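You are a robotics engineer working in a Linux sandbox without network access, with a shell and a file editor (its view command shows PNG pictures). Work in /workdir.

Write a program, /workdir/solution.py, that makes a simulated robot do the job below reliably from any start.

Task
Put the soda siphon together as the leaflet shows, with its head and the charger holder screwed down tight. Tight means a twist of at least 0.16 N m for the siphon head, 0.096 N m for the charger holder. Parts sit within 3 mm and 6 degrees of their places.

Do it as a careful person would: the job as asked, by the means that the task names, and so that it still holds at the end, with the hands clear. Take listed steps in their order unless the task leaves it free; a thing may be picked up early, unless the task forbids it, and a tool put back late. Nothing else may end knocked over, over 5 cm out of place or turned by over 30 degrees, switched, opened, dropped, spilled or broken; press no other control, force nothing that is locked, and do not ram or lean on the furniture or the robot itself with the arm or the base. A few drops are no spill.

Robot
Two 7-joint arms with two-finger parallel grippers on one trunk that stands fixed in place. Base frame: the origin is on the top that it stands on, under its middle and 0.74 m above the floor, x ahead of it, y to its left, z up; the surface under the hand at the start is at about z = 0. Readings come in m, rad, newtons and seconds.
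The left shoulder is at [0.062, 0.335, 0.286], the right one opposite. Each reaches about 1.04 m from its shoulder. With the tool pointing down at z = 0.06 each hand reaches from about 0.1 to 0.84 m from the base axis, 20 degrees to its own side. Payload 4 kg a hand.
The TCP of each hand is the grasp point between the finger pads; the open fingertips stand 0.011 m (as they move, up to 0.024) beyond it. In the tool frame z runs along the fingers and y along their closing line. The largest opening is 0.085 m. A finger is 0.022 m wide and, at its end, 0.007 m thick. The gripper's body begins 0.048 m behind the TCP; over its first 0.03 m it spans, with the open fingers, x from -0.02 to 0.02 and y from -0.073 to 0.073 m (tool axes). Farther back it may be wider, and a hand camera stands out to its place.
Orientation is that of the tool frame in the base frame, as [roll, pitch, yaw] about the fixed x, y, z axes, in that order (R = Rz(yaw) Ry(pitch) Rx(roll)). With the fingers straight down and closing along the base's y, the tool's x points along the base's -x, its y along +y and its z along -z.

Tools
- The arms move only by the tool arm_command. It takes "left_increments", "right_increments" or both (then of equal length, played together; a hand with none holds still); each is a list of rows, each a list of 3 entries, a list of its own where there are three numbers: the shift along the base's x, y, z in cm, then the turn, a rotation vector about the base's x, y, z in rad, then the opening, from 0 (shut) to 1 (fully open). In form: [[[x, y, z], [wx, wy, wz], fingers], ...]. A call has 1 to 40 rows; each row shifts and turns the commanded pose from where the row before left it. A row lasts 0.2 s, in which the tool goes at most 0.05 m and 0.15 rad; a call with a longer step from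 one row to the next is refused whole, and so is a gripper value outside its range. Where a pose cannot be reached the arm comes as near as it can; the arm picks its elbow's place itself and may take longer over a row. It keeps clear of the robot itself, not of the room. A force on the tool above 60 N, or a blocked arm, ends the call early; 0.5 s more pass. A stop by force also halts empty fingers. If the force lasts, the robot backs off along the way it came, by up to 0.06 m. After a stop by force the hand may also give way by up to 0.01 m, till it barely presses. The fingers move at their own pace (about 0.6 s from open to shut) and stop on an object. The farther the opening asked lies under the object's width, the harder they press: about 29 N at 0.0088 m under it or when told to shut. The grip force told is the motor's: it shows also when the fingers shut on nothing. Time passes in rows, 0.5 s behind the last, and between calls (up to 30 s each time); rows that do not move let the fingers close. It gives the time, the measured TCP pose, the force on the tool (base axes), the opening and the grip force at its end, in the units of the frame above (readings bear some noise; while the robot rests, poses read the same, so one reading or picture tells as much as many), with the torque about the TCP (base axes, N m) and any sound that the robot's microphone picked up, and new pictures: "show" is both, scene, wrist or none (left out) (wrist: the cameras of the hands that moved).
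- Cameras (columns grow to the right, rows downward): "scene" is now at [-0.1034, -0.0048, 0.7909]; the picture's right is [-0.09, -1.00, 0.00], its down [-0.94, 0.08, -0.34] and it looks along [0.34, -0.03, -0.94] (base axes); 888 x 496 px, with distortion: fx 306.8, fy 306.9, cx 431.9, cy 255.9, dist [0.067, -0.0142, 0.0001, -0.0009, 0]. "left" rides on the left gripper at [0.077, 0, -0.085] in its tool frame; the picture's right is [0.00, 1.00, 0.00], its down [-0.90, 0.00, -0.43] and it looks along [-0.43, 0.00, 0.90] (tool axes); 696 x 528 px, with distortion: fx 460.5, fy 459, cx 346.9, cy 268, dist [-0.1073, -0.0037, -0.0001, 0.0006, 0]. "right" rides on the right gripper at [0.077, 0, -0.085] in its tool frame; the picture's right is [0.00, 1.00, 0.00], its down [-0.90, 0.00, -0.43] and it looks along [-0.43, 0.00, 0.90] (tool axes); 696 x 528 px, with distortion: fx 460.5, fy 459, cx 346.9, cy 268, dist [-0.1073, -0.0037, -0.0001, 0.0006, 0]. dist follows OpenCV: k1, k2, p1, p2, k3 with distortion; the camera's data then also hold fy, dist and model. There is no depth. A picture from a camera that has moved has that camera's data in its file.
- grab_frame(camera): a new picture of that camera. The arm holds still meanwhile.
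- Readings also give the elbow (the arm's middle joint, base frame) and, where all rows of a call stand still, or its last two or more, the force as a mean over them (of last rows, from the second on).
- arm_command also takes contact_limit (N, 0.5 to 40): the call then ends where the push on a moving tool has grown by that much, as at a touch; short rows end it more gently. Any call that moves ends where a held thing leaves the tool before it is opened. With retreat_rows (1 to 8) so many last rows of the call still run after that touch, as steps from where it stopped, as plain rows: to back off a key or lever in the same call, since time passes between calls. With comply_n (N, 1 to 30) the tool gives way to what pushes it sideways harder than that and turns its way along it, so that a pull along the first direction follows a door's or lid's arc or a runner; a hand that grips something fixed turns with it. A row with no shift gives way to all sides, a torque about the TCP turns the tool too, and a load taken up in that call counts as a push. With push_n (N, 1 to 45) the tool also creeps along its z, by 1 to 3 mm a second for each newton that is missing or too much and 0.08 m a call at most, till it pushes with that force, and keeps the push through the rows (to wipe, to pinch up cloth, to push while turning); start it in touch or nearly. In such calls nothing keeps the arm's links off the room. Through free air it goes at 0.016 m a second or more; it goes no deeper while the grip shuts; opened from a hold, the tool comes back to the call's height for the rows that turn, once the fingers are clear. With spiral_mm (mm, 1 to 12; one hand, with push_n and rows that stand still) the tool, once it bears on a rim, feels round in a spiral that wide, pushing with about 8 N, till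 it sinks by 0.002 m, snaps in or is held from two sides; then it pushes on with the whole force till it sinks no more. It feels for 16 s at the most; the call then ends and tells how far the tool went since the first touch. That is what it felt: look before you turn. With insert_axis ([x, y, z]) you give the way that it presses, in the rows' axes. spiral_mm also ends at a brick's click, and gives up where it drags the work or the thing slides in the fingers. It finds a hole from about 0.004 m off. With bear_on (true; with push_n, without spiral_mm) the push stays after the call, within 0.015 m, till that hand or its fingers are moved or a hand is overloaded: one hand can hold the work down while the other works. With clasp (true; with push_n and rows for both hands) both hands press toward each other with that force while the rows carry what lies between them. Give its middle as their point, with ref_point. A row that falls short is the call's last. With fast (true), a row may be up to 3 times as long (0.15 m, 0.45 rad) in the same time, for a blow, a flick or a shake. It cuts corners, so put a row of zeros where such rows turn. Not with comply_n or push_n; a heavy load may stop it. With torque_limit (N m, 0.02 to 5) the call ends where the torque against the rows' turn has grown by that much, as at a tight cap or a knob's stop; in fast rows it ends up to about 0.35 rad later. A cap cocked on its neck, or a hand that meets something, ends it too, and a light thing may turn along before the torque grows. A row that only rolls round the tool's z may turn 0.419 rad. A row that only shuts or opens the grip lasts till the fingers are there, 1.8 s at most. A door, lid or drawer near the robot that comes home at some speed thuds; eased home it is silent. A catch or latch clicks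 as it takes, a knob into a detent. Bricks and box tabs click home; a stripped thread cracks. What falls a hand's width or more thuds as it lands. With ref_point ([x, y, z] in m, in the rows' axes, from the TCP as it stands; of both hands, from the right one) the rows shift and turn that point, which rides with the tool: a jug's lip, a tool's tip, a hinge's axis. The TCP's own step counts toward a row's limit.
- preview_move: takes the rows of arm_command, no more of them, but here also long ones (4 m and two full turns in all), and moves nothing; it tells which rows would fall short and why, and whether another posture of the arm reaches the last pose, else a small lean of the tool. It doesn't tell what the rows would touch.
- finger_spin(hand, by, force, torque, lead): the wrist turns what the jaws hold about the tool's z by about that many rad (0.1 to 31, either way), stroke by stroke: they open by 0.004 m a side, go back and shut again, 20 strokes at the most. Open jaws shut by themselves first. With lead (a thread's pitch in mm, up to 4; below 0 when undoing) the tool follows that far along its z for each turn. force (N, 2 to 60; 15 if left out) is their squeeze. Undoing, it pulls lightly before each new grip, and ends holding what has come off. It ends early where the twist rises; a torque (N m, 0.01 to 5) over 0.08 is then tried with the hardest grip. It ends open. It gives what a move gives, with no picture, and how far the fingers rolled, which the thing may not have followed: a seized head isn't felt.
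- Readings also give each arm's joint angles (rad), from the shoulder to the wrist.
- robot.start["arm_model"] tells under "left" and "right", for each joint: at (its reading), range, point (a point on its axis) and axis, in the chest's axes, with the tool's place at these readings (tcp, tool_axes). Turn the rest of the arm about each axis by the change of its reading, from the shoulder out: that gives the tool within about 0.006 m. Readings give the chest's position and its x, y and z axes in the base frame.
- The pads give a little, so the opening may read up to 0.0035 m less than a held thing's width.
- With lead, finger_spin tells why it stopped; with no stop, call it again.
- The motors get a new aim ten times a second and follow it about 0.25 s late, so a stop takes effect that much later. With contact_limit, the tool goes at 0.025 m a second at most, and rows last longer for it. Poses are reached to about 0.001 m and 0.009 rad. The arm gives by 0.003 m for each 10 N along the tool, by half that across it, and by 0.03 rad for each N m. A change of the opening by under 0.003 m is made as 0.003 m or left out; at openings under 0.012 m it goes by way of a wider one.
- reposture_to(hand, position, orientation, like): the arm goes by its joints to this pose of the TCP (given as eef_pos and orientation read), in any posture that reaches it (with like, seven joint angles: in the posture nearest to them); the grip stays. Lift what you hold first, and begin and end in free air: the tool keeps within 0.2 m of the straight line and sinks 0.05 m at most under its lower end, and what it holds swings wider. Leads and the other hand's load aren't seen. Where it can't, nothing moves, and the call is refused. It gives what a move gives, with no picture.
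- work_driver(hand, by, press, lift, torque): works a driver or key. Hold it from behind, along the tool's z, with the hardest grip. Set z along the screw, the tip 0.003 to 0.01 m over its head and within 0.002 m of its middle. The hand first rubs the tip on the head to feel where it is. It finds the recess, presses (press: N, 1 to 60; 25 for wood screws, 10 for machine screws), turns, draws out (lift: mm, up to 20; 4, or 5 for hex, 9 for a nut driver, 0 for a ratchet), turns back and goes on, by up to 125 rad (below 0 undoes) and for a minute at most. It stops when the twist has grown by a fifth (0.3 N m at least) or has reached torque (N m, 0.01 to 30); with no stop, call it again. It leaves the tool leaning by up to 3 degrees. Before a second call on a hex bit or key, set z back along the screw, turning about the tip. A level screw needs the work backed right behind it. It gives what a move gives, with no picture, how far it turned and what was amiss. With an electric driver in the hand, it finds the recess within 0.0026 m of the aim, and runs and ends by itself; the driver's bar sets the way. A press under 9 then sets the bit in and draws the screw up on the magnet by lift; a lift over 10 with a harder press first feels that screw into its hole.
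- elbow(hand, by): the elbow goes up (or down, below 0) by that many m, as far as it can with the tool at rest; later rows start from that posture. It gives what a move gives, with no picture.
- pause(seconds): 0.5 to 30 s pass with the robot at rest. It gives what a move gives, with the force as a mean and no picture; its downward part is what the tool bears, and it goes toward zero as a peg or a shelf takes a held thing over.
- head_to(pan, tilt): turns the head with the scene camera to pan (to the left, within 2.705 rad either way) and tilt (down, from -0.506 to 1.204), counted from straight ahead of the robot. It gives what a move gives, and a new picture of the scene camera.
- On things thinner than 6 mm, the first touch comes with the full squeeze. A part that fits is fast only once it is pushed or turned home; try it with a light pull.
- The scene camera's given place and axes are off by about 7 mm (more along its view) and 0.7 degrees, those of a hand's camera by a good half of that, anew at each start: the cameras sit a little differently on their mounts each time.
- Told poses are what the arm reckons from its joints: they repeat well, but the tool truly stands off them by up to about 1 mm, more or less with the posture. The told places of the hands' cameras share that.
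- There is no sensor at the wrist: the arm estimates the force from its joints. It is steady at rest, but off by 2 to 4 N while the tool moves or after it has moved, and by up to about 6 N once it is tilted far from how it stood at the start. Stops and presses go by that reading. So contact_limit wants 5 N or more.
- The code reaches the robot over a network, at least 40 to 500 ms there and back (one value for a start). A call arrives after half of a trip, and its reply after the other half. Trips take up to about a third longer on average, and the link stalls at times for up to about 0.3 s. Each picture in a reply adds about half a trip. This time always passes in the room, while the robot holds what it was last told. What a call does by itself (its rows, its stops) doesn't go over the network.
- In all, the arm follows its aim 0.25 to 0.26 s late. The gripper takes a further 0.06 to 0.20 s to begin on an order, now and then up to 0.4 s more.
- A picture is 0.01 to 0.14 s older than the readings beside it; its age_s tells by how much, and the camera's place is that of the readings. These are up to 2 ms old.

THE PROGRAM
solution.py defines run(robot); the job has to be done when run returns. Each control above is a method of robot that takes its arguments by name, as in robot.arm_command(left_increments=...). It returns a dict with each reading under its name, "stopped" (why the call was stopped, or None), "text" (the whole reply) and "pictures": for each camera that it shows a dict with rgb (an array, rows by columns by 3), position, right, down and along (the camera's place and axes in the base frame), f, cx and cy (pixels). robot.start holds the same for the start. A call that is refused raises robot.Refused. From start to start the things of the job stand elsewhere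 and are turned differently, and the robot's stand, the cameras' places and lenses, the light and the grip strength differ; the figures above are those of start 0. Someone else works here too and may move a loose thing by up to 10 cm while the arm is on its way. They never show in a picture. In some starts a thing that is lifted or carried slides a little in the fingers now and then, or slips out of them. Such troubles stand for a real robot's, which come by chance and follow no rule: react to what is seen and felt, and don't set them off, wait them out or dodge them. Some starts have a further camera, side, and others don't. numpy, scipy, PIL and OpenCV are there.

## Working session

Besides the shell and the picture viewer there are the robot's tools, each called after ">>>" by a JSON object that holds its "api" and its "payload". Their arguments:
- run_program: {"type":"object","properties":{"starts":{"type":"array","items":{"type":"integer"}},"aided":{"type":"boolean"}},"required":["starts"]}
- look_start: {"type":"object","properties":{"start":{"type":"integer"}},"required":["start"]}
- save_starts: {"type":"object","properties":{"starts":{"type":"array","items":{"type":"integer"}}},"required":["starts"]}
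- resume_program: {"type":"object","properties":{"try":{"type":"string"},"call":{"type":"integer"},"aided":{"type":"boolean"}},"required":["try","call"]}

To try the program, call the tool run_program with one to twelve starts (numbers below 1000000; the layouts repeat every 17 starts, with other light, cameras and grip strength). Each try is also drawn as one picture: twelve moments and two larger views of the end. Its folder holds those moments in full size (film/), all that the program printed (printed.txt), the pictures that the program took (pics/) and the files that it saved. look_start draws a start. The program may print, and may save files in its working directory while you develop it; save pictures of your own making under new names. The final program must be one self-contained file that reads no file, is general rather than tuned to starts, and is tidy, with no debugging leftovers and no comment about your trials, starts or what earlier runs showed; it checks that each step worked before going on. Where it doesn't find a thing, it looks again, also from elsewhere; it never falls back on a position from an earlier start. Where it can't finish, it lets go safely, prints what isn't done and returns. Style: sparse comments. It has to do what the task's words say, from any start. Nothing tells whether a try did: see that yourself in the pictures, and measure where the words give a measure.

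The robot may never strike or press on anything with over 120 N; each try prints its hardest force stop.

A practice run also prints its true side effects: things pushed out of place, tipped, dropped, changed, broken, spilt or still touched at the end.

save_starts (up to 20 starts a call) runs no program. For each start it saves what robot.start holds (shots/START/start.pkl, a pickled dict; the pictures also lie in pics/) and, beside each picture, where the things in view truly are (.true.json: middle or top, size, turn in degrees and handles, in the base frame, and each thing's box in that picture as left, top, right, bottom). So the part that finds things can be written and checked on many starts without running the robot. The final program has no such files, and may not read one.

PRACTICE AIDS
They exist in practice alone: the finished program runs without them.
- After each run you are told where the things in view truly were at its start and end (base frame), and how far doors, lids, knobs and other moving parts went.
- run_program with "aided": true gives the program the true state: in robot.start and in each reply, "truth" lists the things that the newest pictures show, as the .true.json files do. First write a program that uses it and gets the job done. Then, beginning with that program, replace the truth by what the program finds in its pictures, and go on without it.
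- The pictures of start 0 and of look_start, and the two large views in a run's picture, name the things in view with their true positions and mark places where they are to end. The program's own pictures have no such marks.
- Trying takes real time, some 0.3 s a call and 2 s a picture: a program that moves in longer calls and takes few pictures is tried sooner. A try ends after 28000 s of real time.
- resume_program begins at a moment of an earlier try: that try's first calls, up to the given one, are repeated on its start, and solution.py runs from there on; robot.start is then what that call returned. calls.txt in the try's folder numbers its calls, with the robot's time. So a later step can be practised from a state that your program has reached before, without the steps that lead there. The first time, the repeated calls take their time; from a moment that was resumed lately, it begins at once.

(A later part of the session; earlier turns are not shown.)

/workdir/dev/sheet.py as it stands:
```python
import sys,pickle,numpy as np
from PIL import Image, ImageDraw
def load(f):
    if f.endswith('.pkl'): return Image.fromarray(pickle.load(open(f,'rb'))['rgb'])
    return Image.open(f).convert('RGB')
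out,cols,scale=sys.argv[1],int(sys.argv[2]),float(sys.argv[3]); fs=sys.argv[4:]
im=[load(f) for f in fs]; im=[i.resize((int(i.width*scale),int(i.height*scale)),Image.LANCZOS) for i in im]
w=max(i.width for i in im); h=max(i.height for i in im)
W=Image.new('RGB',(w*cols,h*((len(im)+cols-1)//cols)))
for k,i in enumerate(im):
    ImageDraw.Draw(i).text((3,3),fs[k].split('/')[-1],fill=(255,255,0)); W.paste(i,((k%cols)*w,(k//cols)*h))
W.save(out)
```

View /tmp/end052.png

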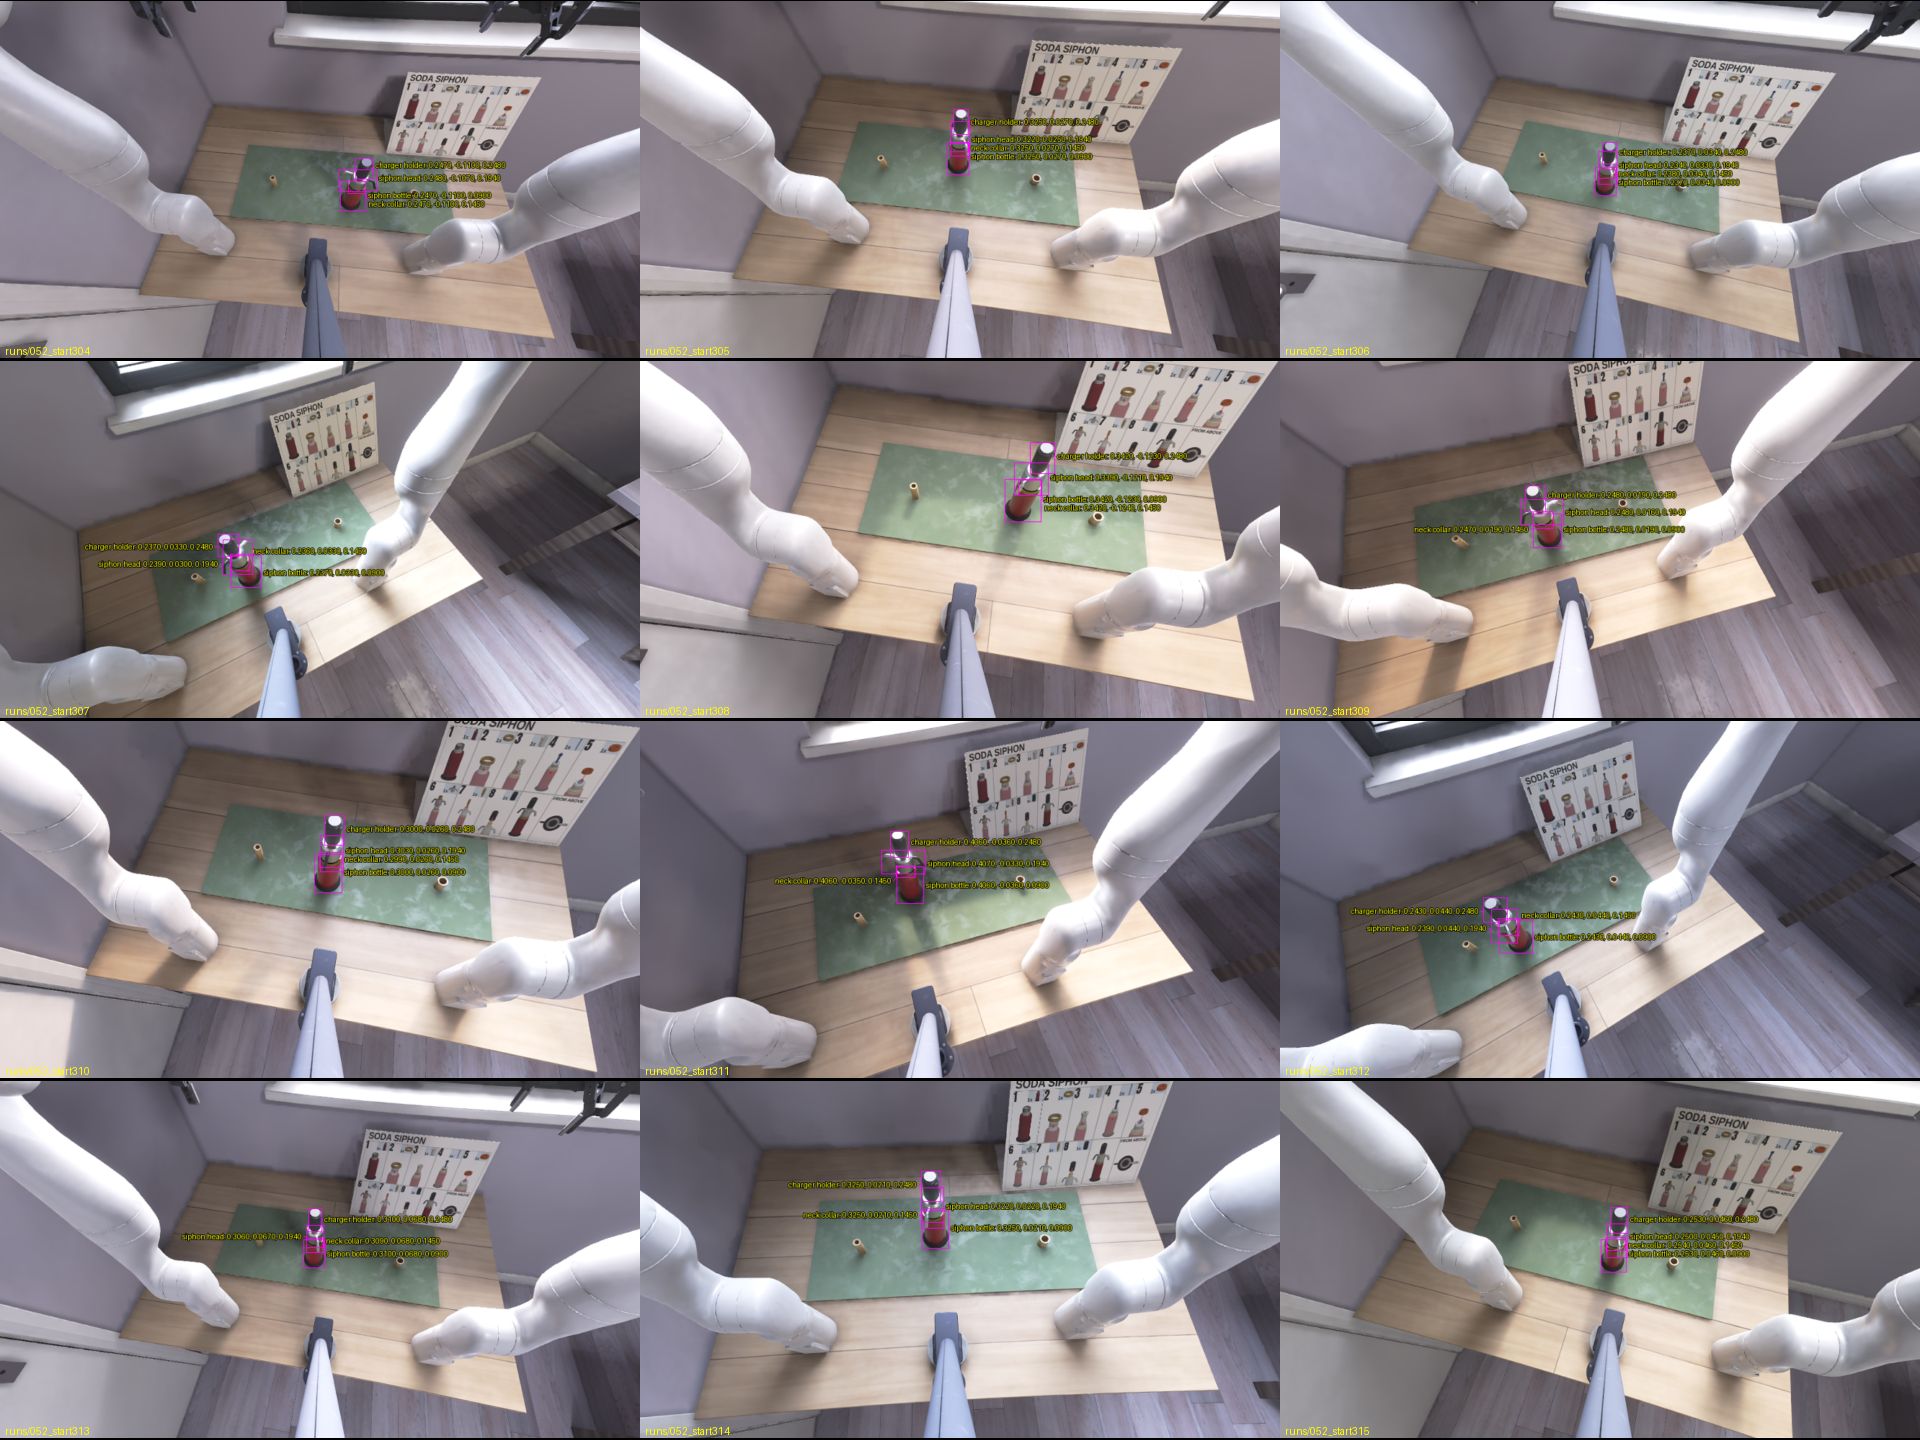

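```bash
cd /workdir; python3 dev/sheet.py /tmp/a.png 6 0.42 $(python3 dev/callpics.py runs/052_start313 96 270); python3 dev/sheet.py /tmp/b.png 5 0.5 $(python3 dev/callpics.py runs/052_start309 280 315); python3 dev/sheet.py /tmp/c.png 5 0.5 $(python3 dev/callpics.py runs/052_start312 190 235) $(python3 dev/callpics.py runs/052_start314 38 60); cat dev/callpics.py; ls runs/052_start313/pics | wc -l
```

```text
import sys,glob,os
run=sys.argv[1]; lo,hi=int(sys.argv[2]),int(sys.argv[3])
L=[l.split() for l in open(run+'/calls.txt')]
g=[int(l[0]) for l in L if l[3]=='grab_frame']
P=sorted((p for p in glob.glob(run+'/pics/*.png') if not os.path.basename(p).startswith('000')),key=lambda p:int(os.path.basename(p).split('_')[0]))
assert len(P)==len(g),(len(P),len(g))
print(' '.join(p for c,p in zip(g,P) if lo<=c<=hi))
414
```

View /tmp/a.png

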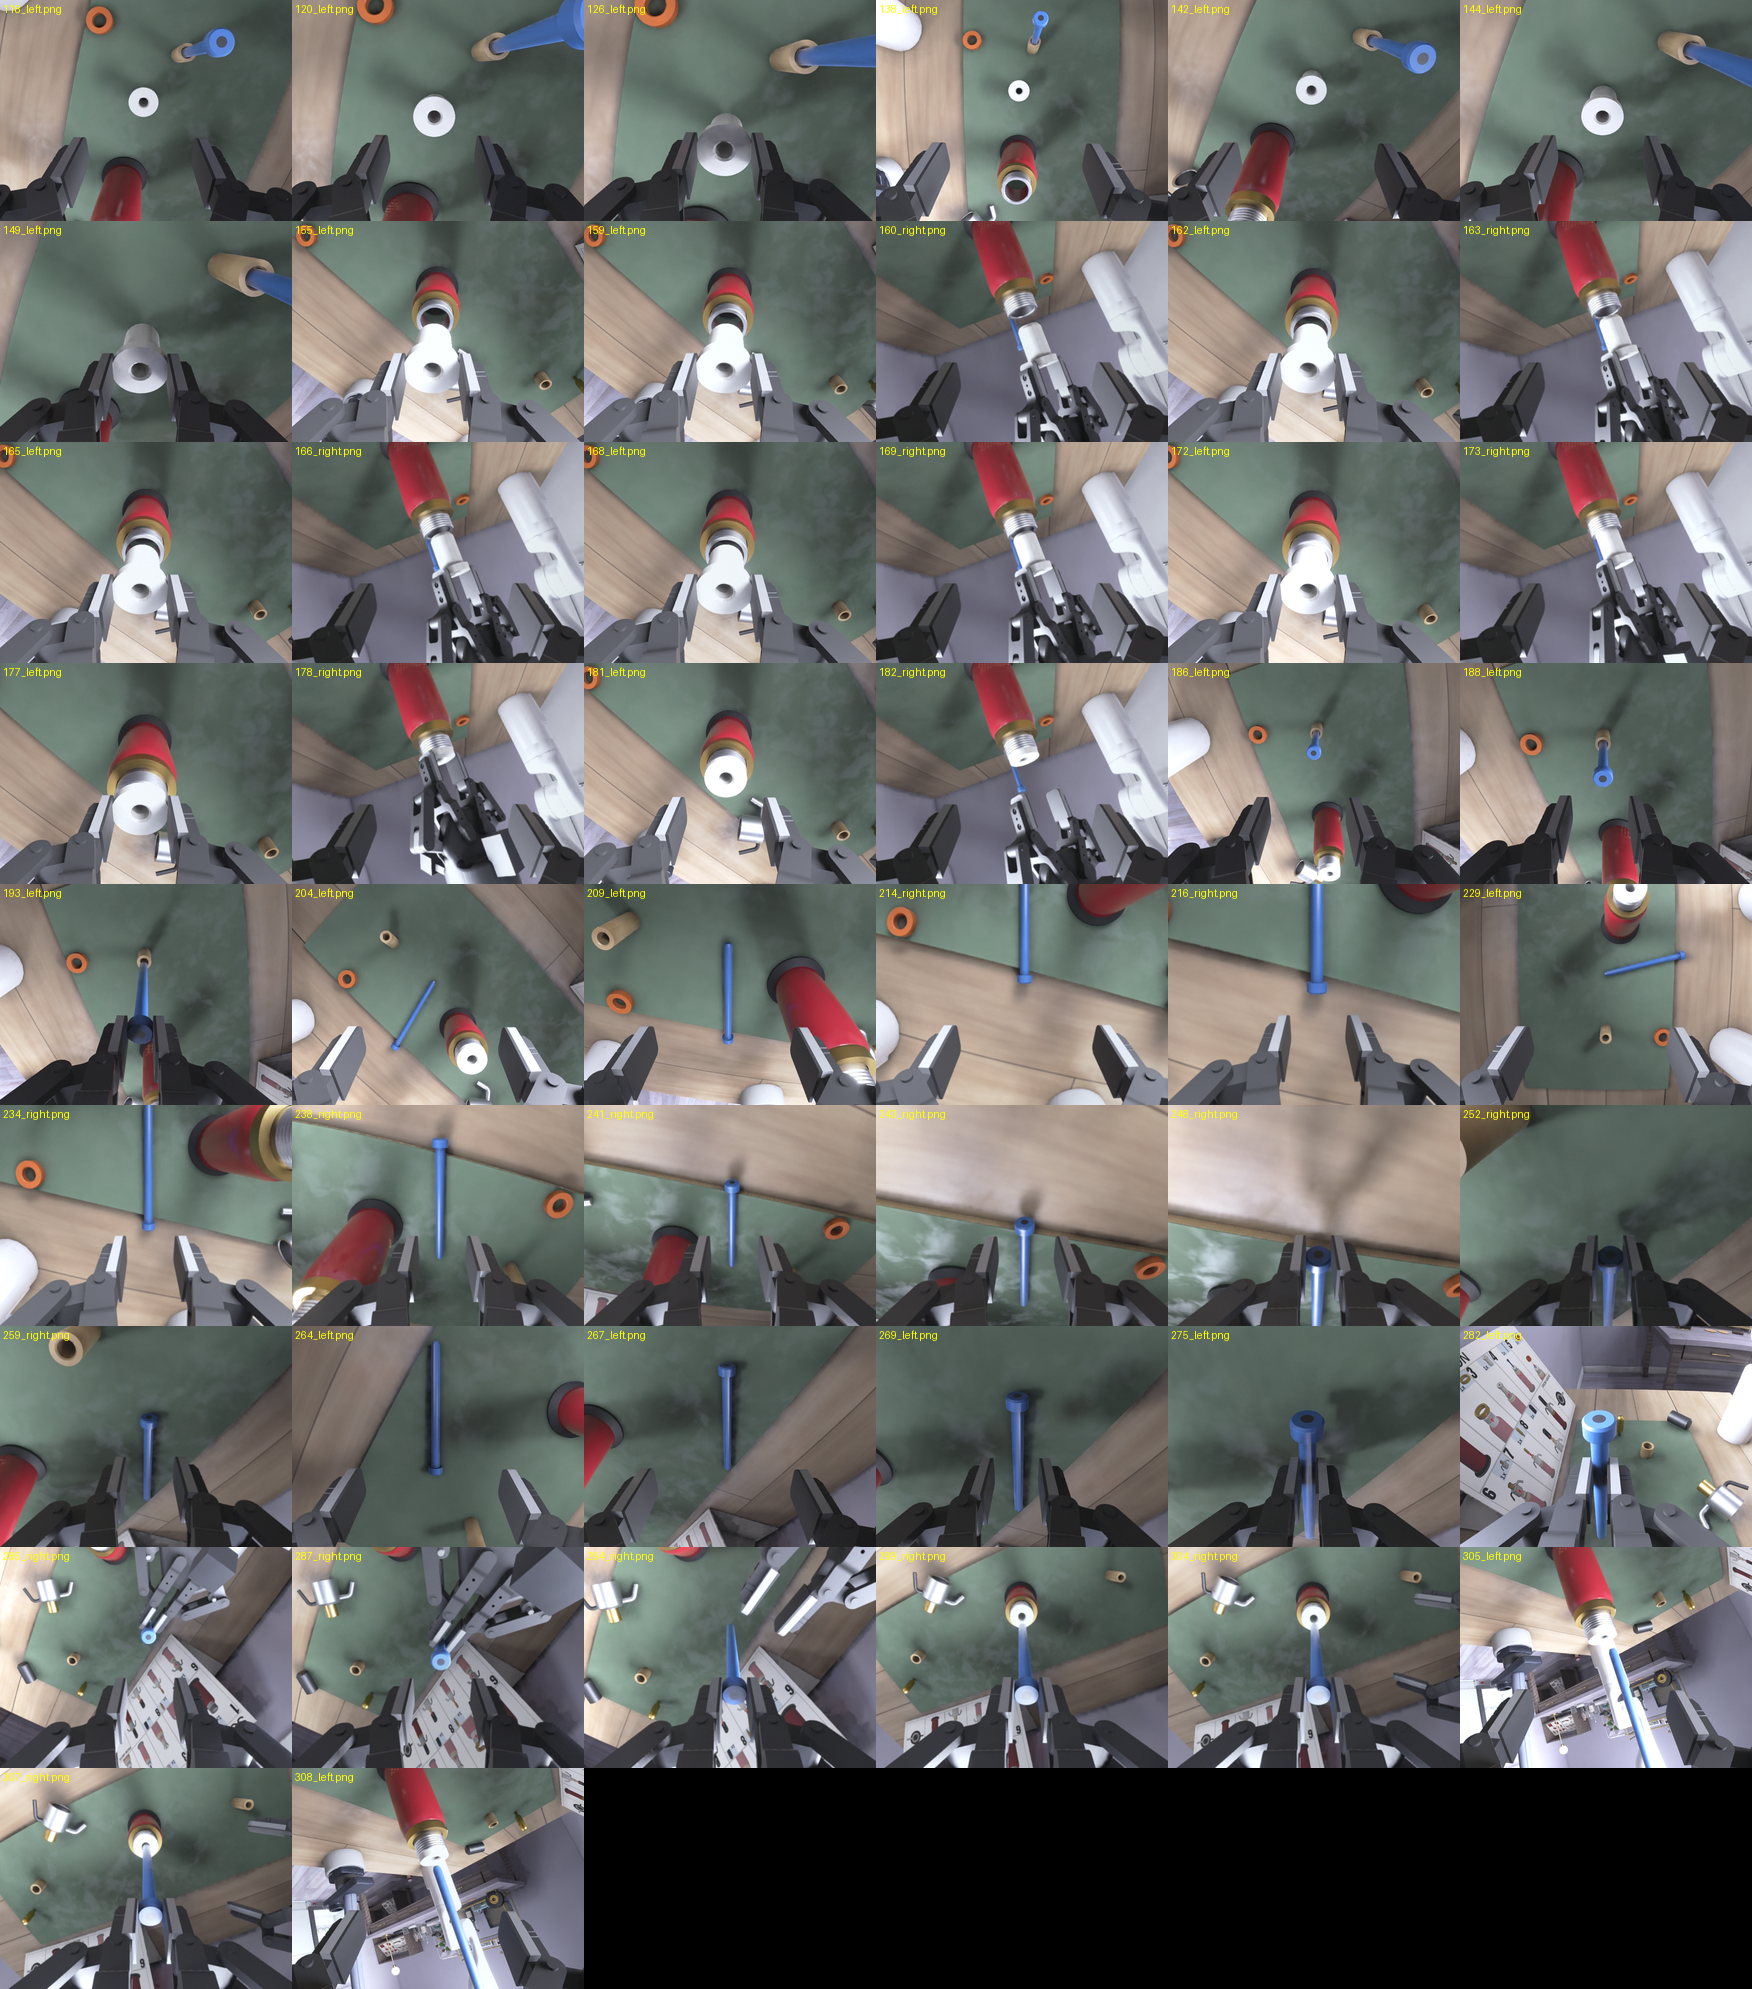

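View /tmp/b.png

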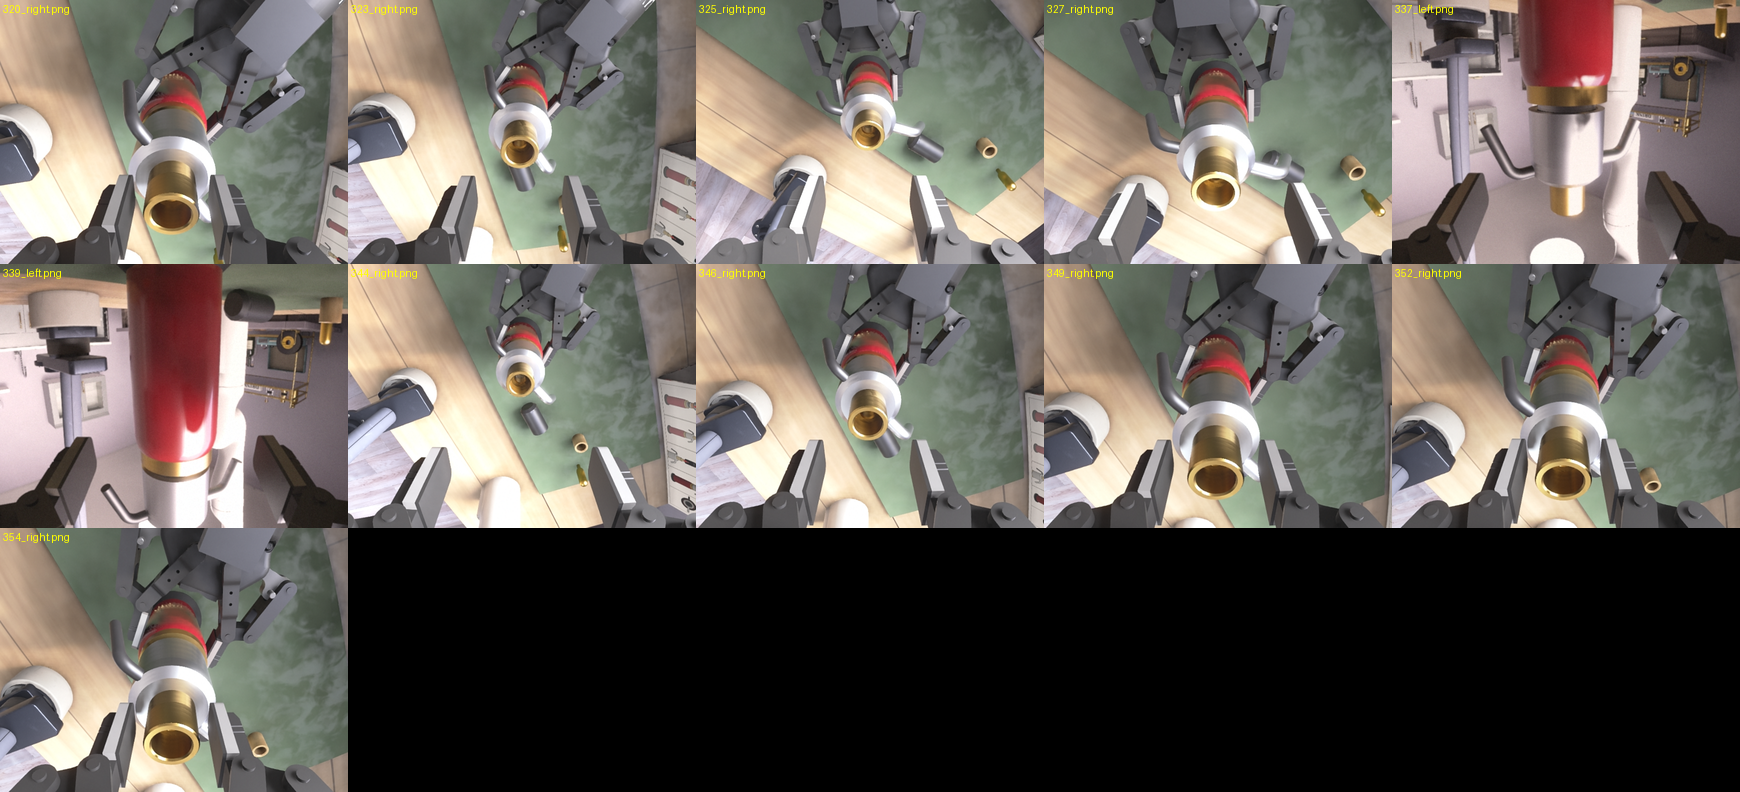

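View /tmp/c.png

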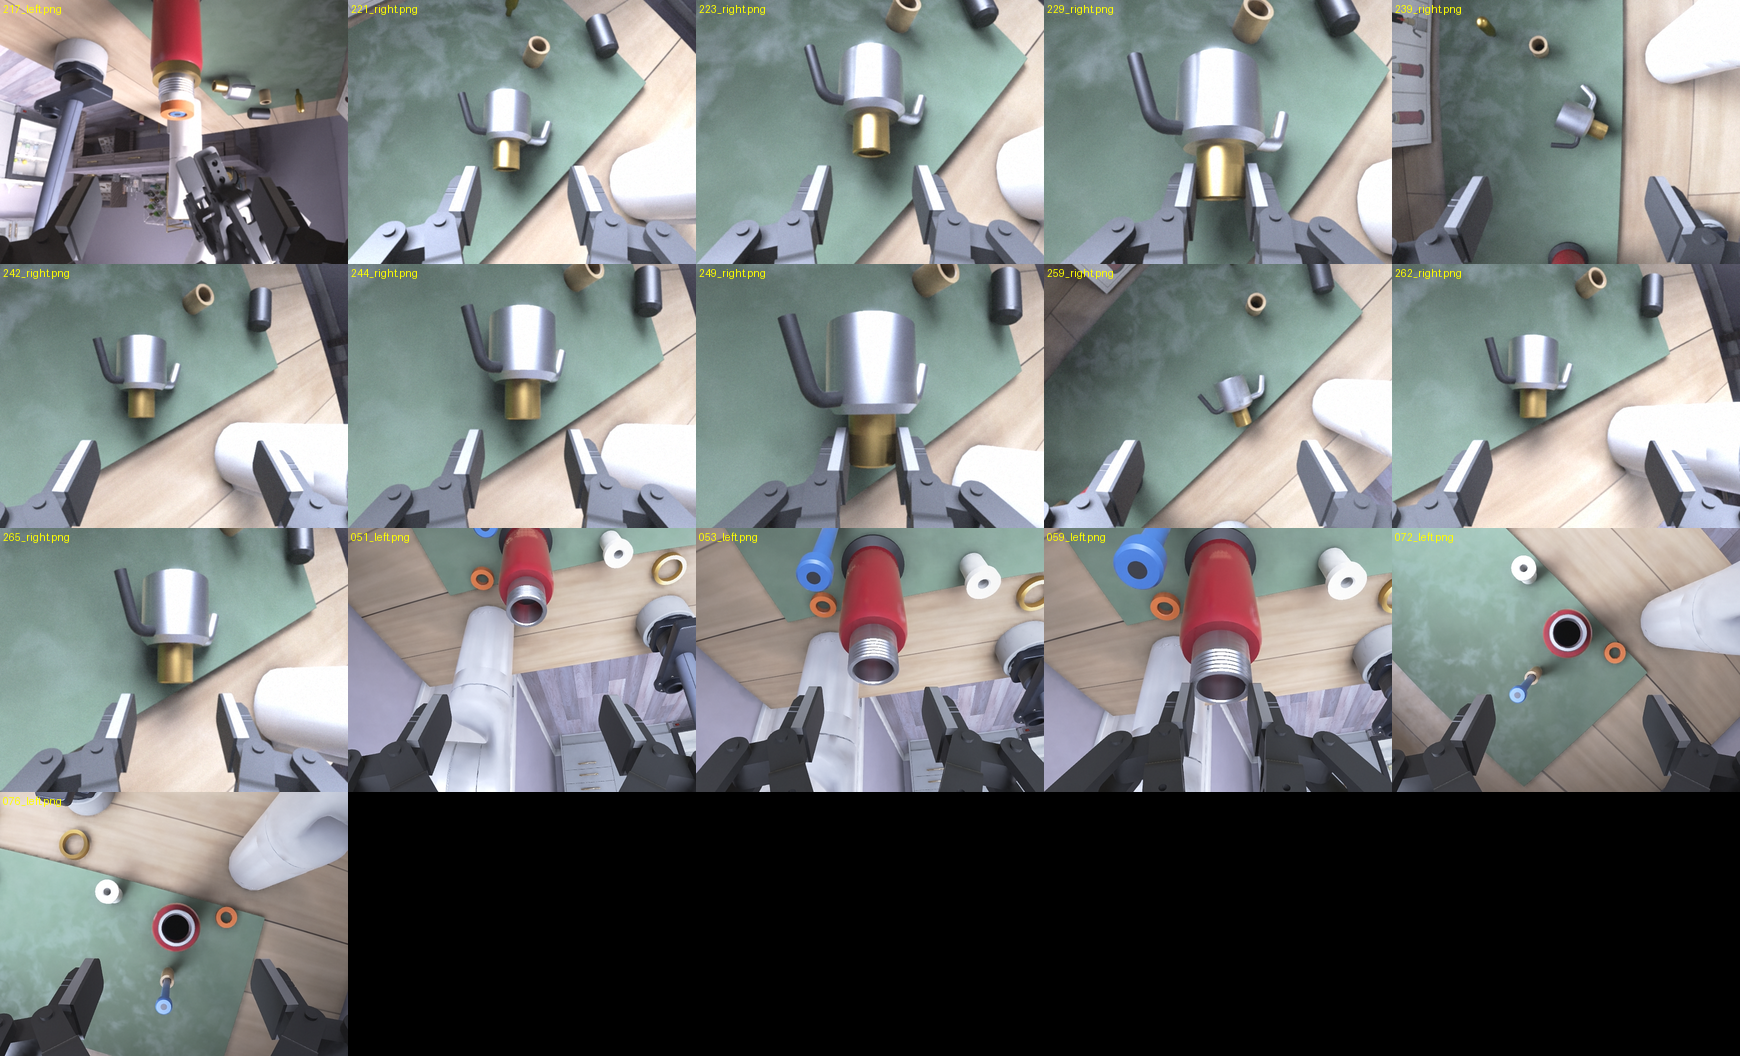

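```bash
cd /workdir; sed -n 36,62p runs/052_start314/calls.txt | cut -c1-220; echo; sed -n 268,320p runs/052_start309/calls.txt | cut -c1-200; python3 dev/sheet.py /tmp/d.png 6 0.42 $(python3 dev/callpics.py runs/052_start313 450 545) $(python3 dev/callpics.py runs/052_start314 0 90); grep -n "def " solution.py | tail -70; python3 -m py_compile solution.py && echo ok; grep -n "open(\|imwrite\|truth\|pickle" solution.py
```

```text
36 57.4 s reposture_to
37 57.7 s grab_frame
38 90.5 s reposture_to
39 97.4 s reposture_to
40 97.7 s grab_frame
41 99.4 s arm_command
42 99.8 s grab_frame
43 101.3 s arm_command
44 103.6 s arm_command
45 104.8 s arm_command
46 106.0 s arm_command
47 106.4 s grab_frame
48 107.8 s pause
49 109.2 s pause
50 110.5 s pause
51 111.8 s pause
52 113.9 s arm_command
53 115.5 s arm_command
54 116.7 s reposture_to
55 125.2 s reposture_to
56 126.6 s arm_command
57 127.0 s grab_frame
58 130.8 s reposture_to
59 132.7 s reposture_to
60 133.0 s grab_frame
61 134.7 s arm_command
62 135.0 s grab_frame

268 403.5 s grab_frame
269 405.1 s arm_command
270 405.3 s grab_frame
271 406.6 s arm_command
272 408.8 s arm_command
273 409.0 s grab_frame
274 442.7 s finger_spin
275 442.9 s grab_frame
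276 476.7 s finger_spin
277 476.9 s grab_frame
278 518.5 s finger_spin
279 518.7 s grab_frame
280 531.2 s finger_spin
281 531.4 s grab_frame
282 533.3 s arm_command
283 534.8 s arm_command
284 535.0 s grab_frame
285 538.7 s reposture_to
286 538.9 s grab_frame
287 540.5 s arm_command
288 540.7 s grab_frame
289 542.1 s arm_command
290 544.0 s arm_command
291 545.3 s arm_command
292 546.4 s arm_command
293 547.9 s arm_command
294 550.5 s reposture_to
295 553.8 s reposture_to
296 555.2 s reposture_to
297 555.4 s grab_frame
298 557.0 s arm_command
299 557.2 s grab_frame
300 558.5 s arm_command
301 560.7 s arm_command
302 561.8 s arm_command
303 565.1 s reposture_to
304 565.3 s grab_frame
305 566.9 s arm_command
306 567.1 s grab_frame
307 568.5 s arm_command
308 570.6 s arm_command
309 570.8 s grab_frame
310 583.5 s finger_spin
311 583.8 s grab_frame
312 596.3 s finger_spin
313 596.5 s grab_frame
314 598.4 s arm_command
315 600.0 s arm_command
316 600.2 s grab_frame
317 603.6 s reposture_to
318 603.8 s grab_frame
319 605.4 s arm_command
320 605.6 s grab_frame
1438:    def go(self, plan, alone=True):
1448:    def free_hands(self):
1451:    def hand_with(self, kind):
1454:    def viewpoints(self, point, distance, slants, hands, room, blind, dislike):
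1470:    def view(self, point, hands, slants=(0, 0.3, 0.6), distance=0.4, dislike=lambda back: 0):
1480:    def open_wide(self, hand):
1484:    def calibrate(self, hand):
1494:    def survey(self):
1522:    def missing(self):
1526:    def look_at_leaflet(self):
1531:    def find(self, kind):
1551:    def doubt(self, kind):
1556:    def forget(self, kind, shot):
1560:    def look_at(self, kind, hand, earlier):
1570:    def grasp_plans(self, kind, options, hands):
1575:    def reach(self, kind, plan, alone=True):
1596:    def back_out(self, plan):
1604:    def squeeze(self, plan):
1612:    def gripping(self, hand):
1622:    def plan_pick(self, kind):
1626:        def best(options):
1641:    def make_room(self, kind):
1650:    def pick(self, kind):
1658:    def take(self, kind, plan):
1684:    def plan_offer(self, giver):
1700:    def hand_over(self, giver):
1715:    def hold(self, hand, held):
1719:    def let_go(self, hand):
1728:    def check_hold(self, hand, *shots):
1736:        def prior(pose):
1755:    def recheck_hold(self, hand, *shots):
1763:    def holding_shot(self, hand):
1769:    def resting_places(self, hand, dislike):
1796:    def handy(self, kind, pose):
1802:    def handiest(self, hand, places):
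1811:    def carry(self, hand, places):
1833:    def swing_load(self, plan):
1836:        def leeway(end):
1843:    def plan_return(self, hand):
1851:    def put_down(self, hand, dislike=lambda wrists: 12 * np.abs(wrists[:, 0] - 0.37)):
1895:def upright(height, like):
1901:    def __init__(self, robot):
1906:    def awkwardness(self, spots):
1910:    def ready_bottle(self):
1923:    def bring(self, kind, hand):
1941:    def watch(self, hand, point, way=()):
1948:        def dislike(back):
1962:    def measure(self, kind, hands):
1978:    def line_up(self, kind, hands, height, aside=np.zeros(3)):
1988:    def lower(self, kind, hands, height):
2001:    def draw_out(self, hand, height):
2008:    def insert(self, kind, hand, way):
2028:    def seat(self, kind, hand):
2047:    def leave_on_bottle(self, hand):
2052:    def verify(self, kind, shots):
2080:    def plan_screwing(self, kind):
2101:    def height_on_thread(self, kind, hand):
2115:    def spin(self, kind, hand, turns):
2122:    def run_down(self, kind, hand):
2139:    def plan_leverage(self, hand):
2148:    def tighten(self, kind, hand):
2160:    def work_on(self, plan, action):
2167:    def screw(self, kind):
2183:    def look_over(self, kind):
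2191:    def fit_part(self, kind):
2206:    def recover(self):
2217:    def persist(self, step, *arguments, patience=20):
2228:    def assemble(self):
2236:    def withdraw(self):
2250:def run(robot):
ok
```

View /tmp/d.png

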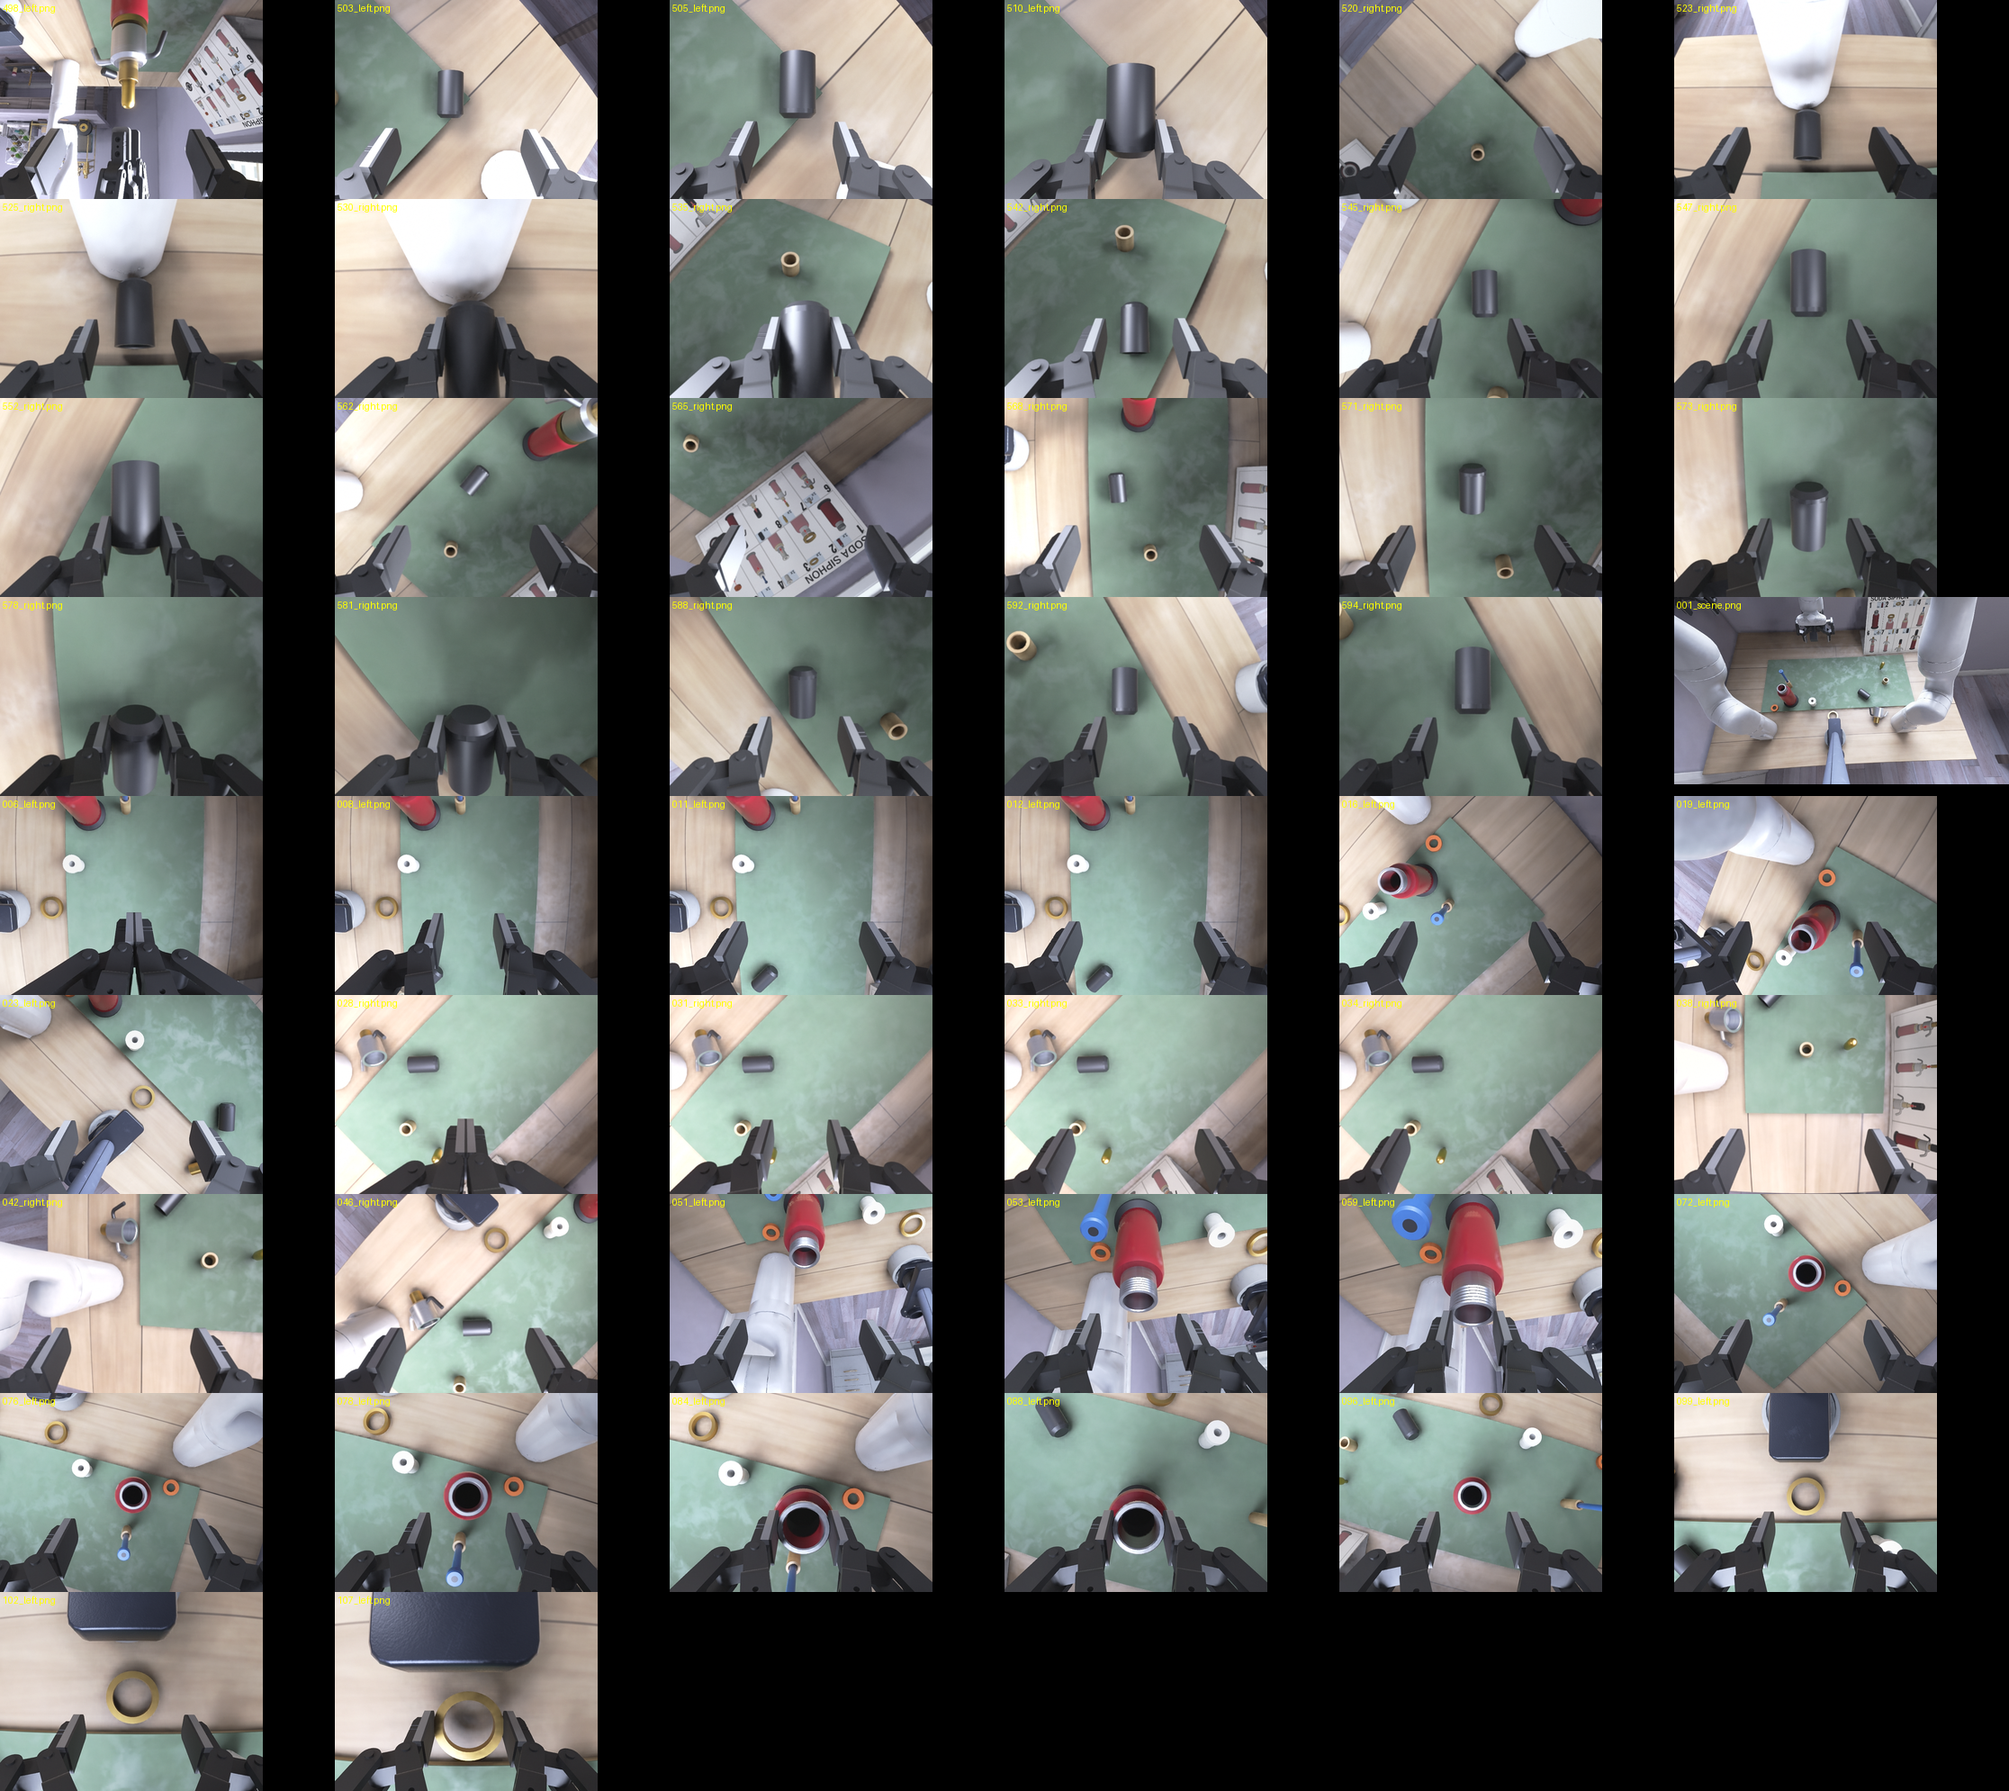

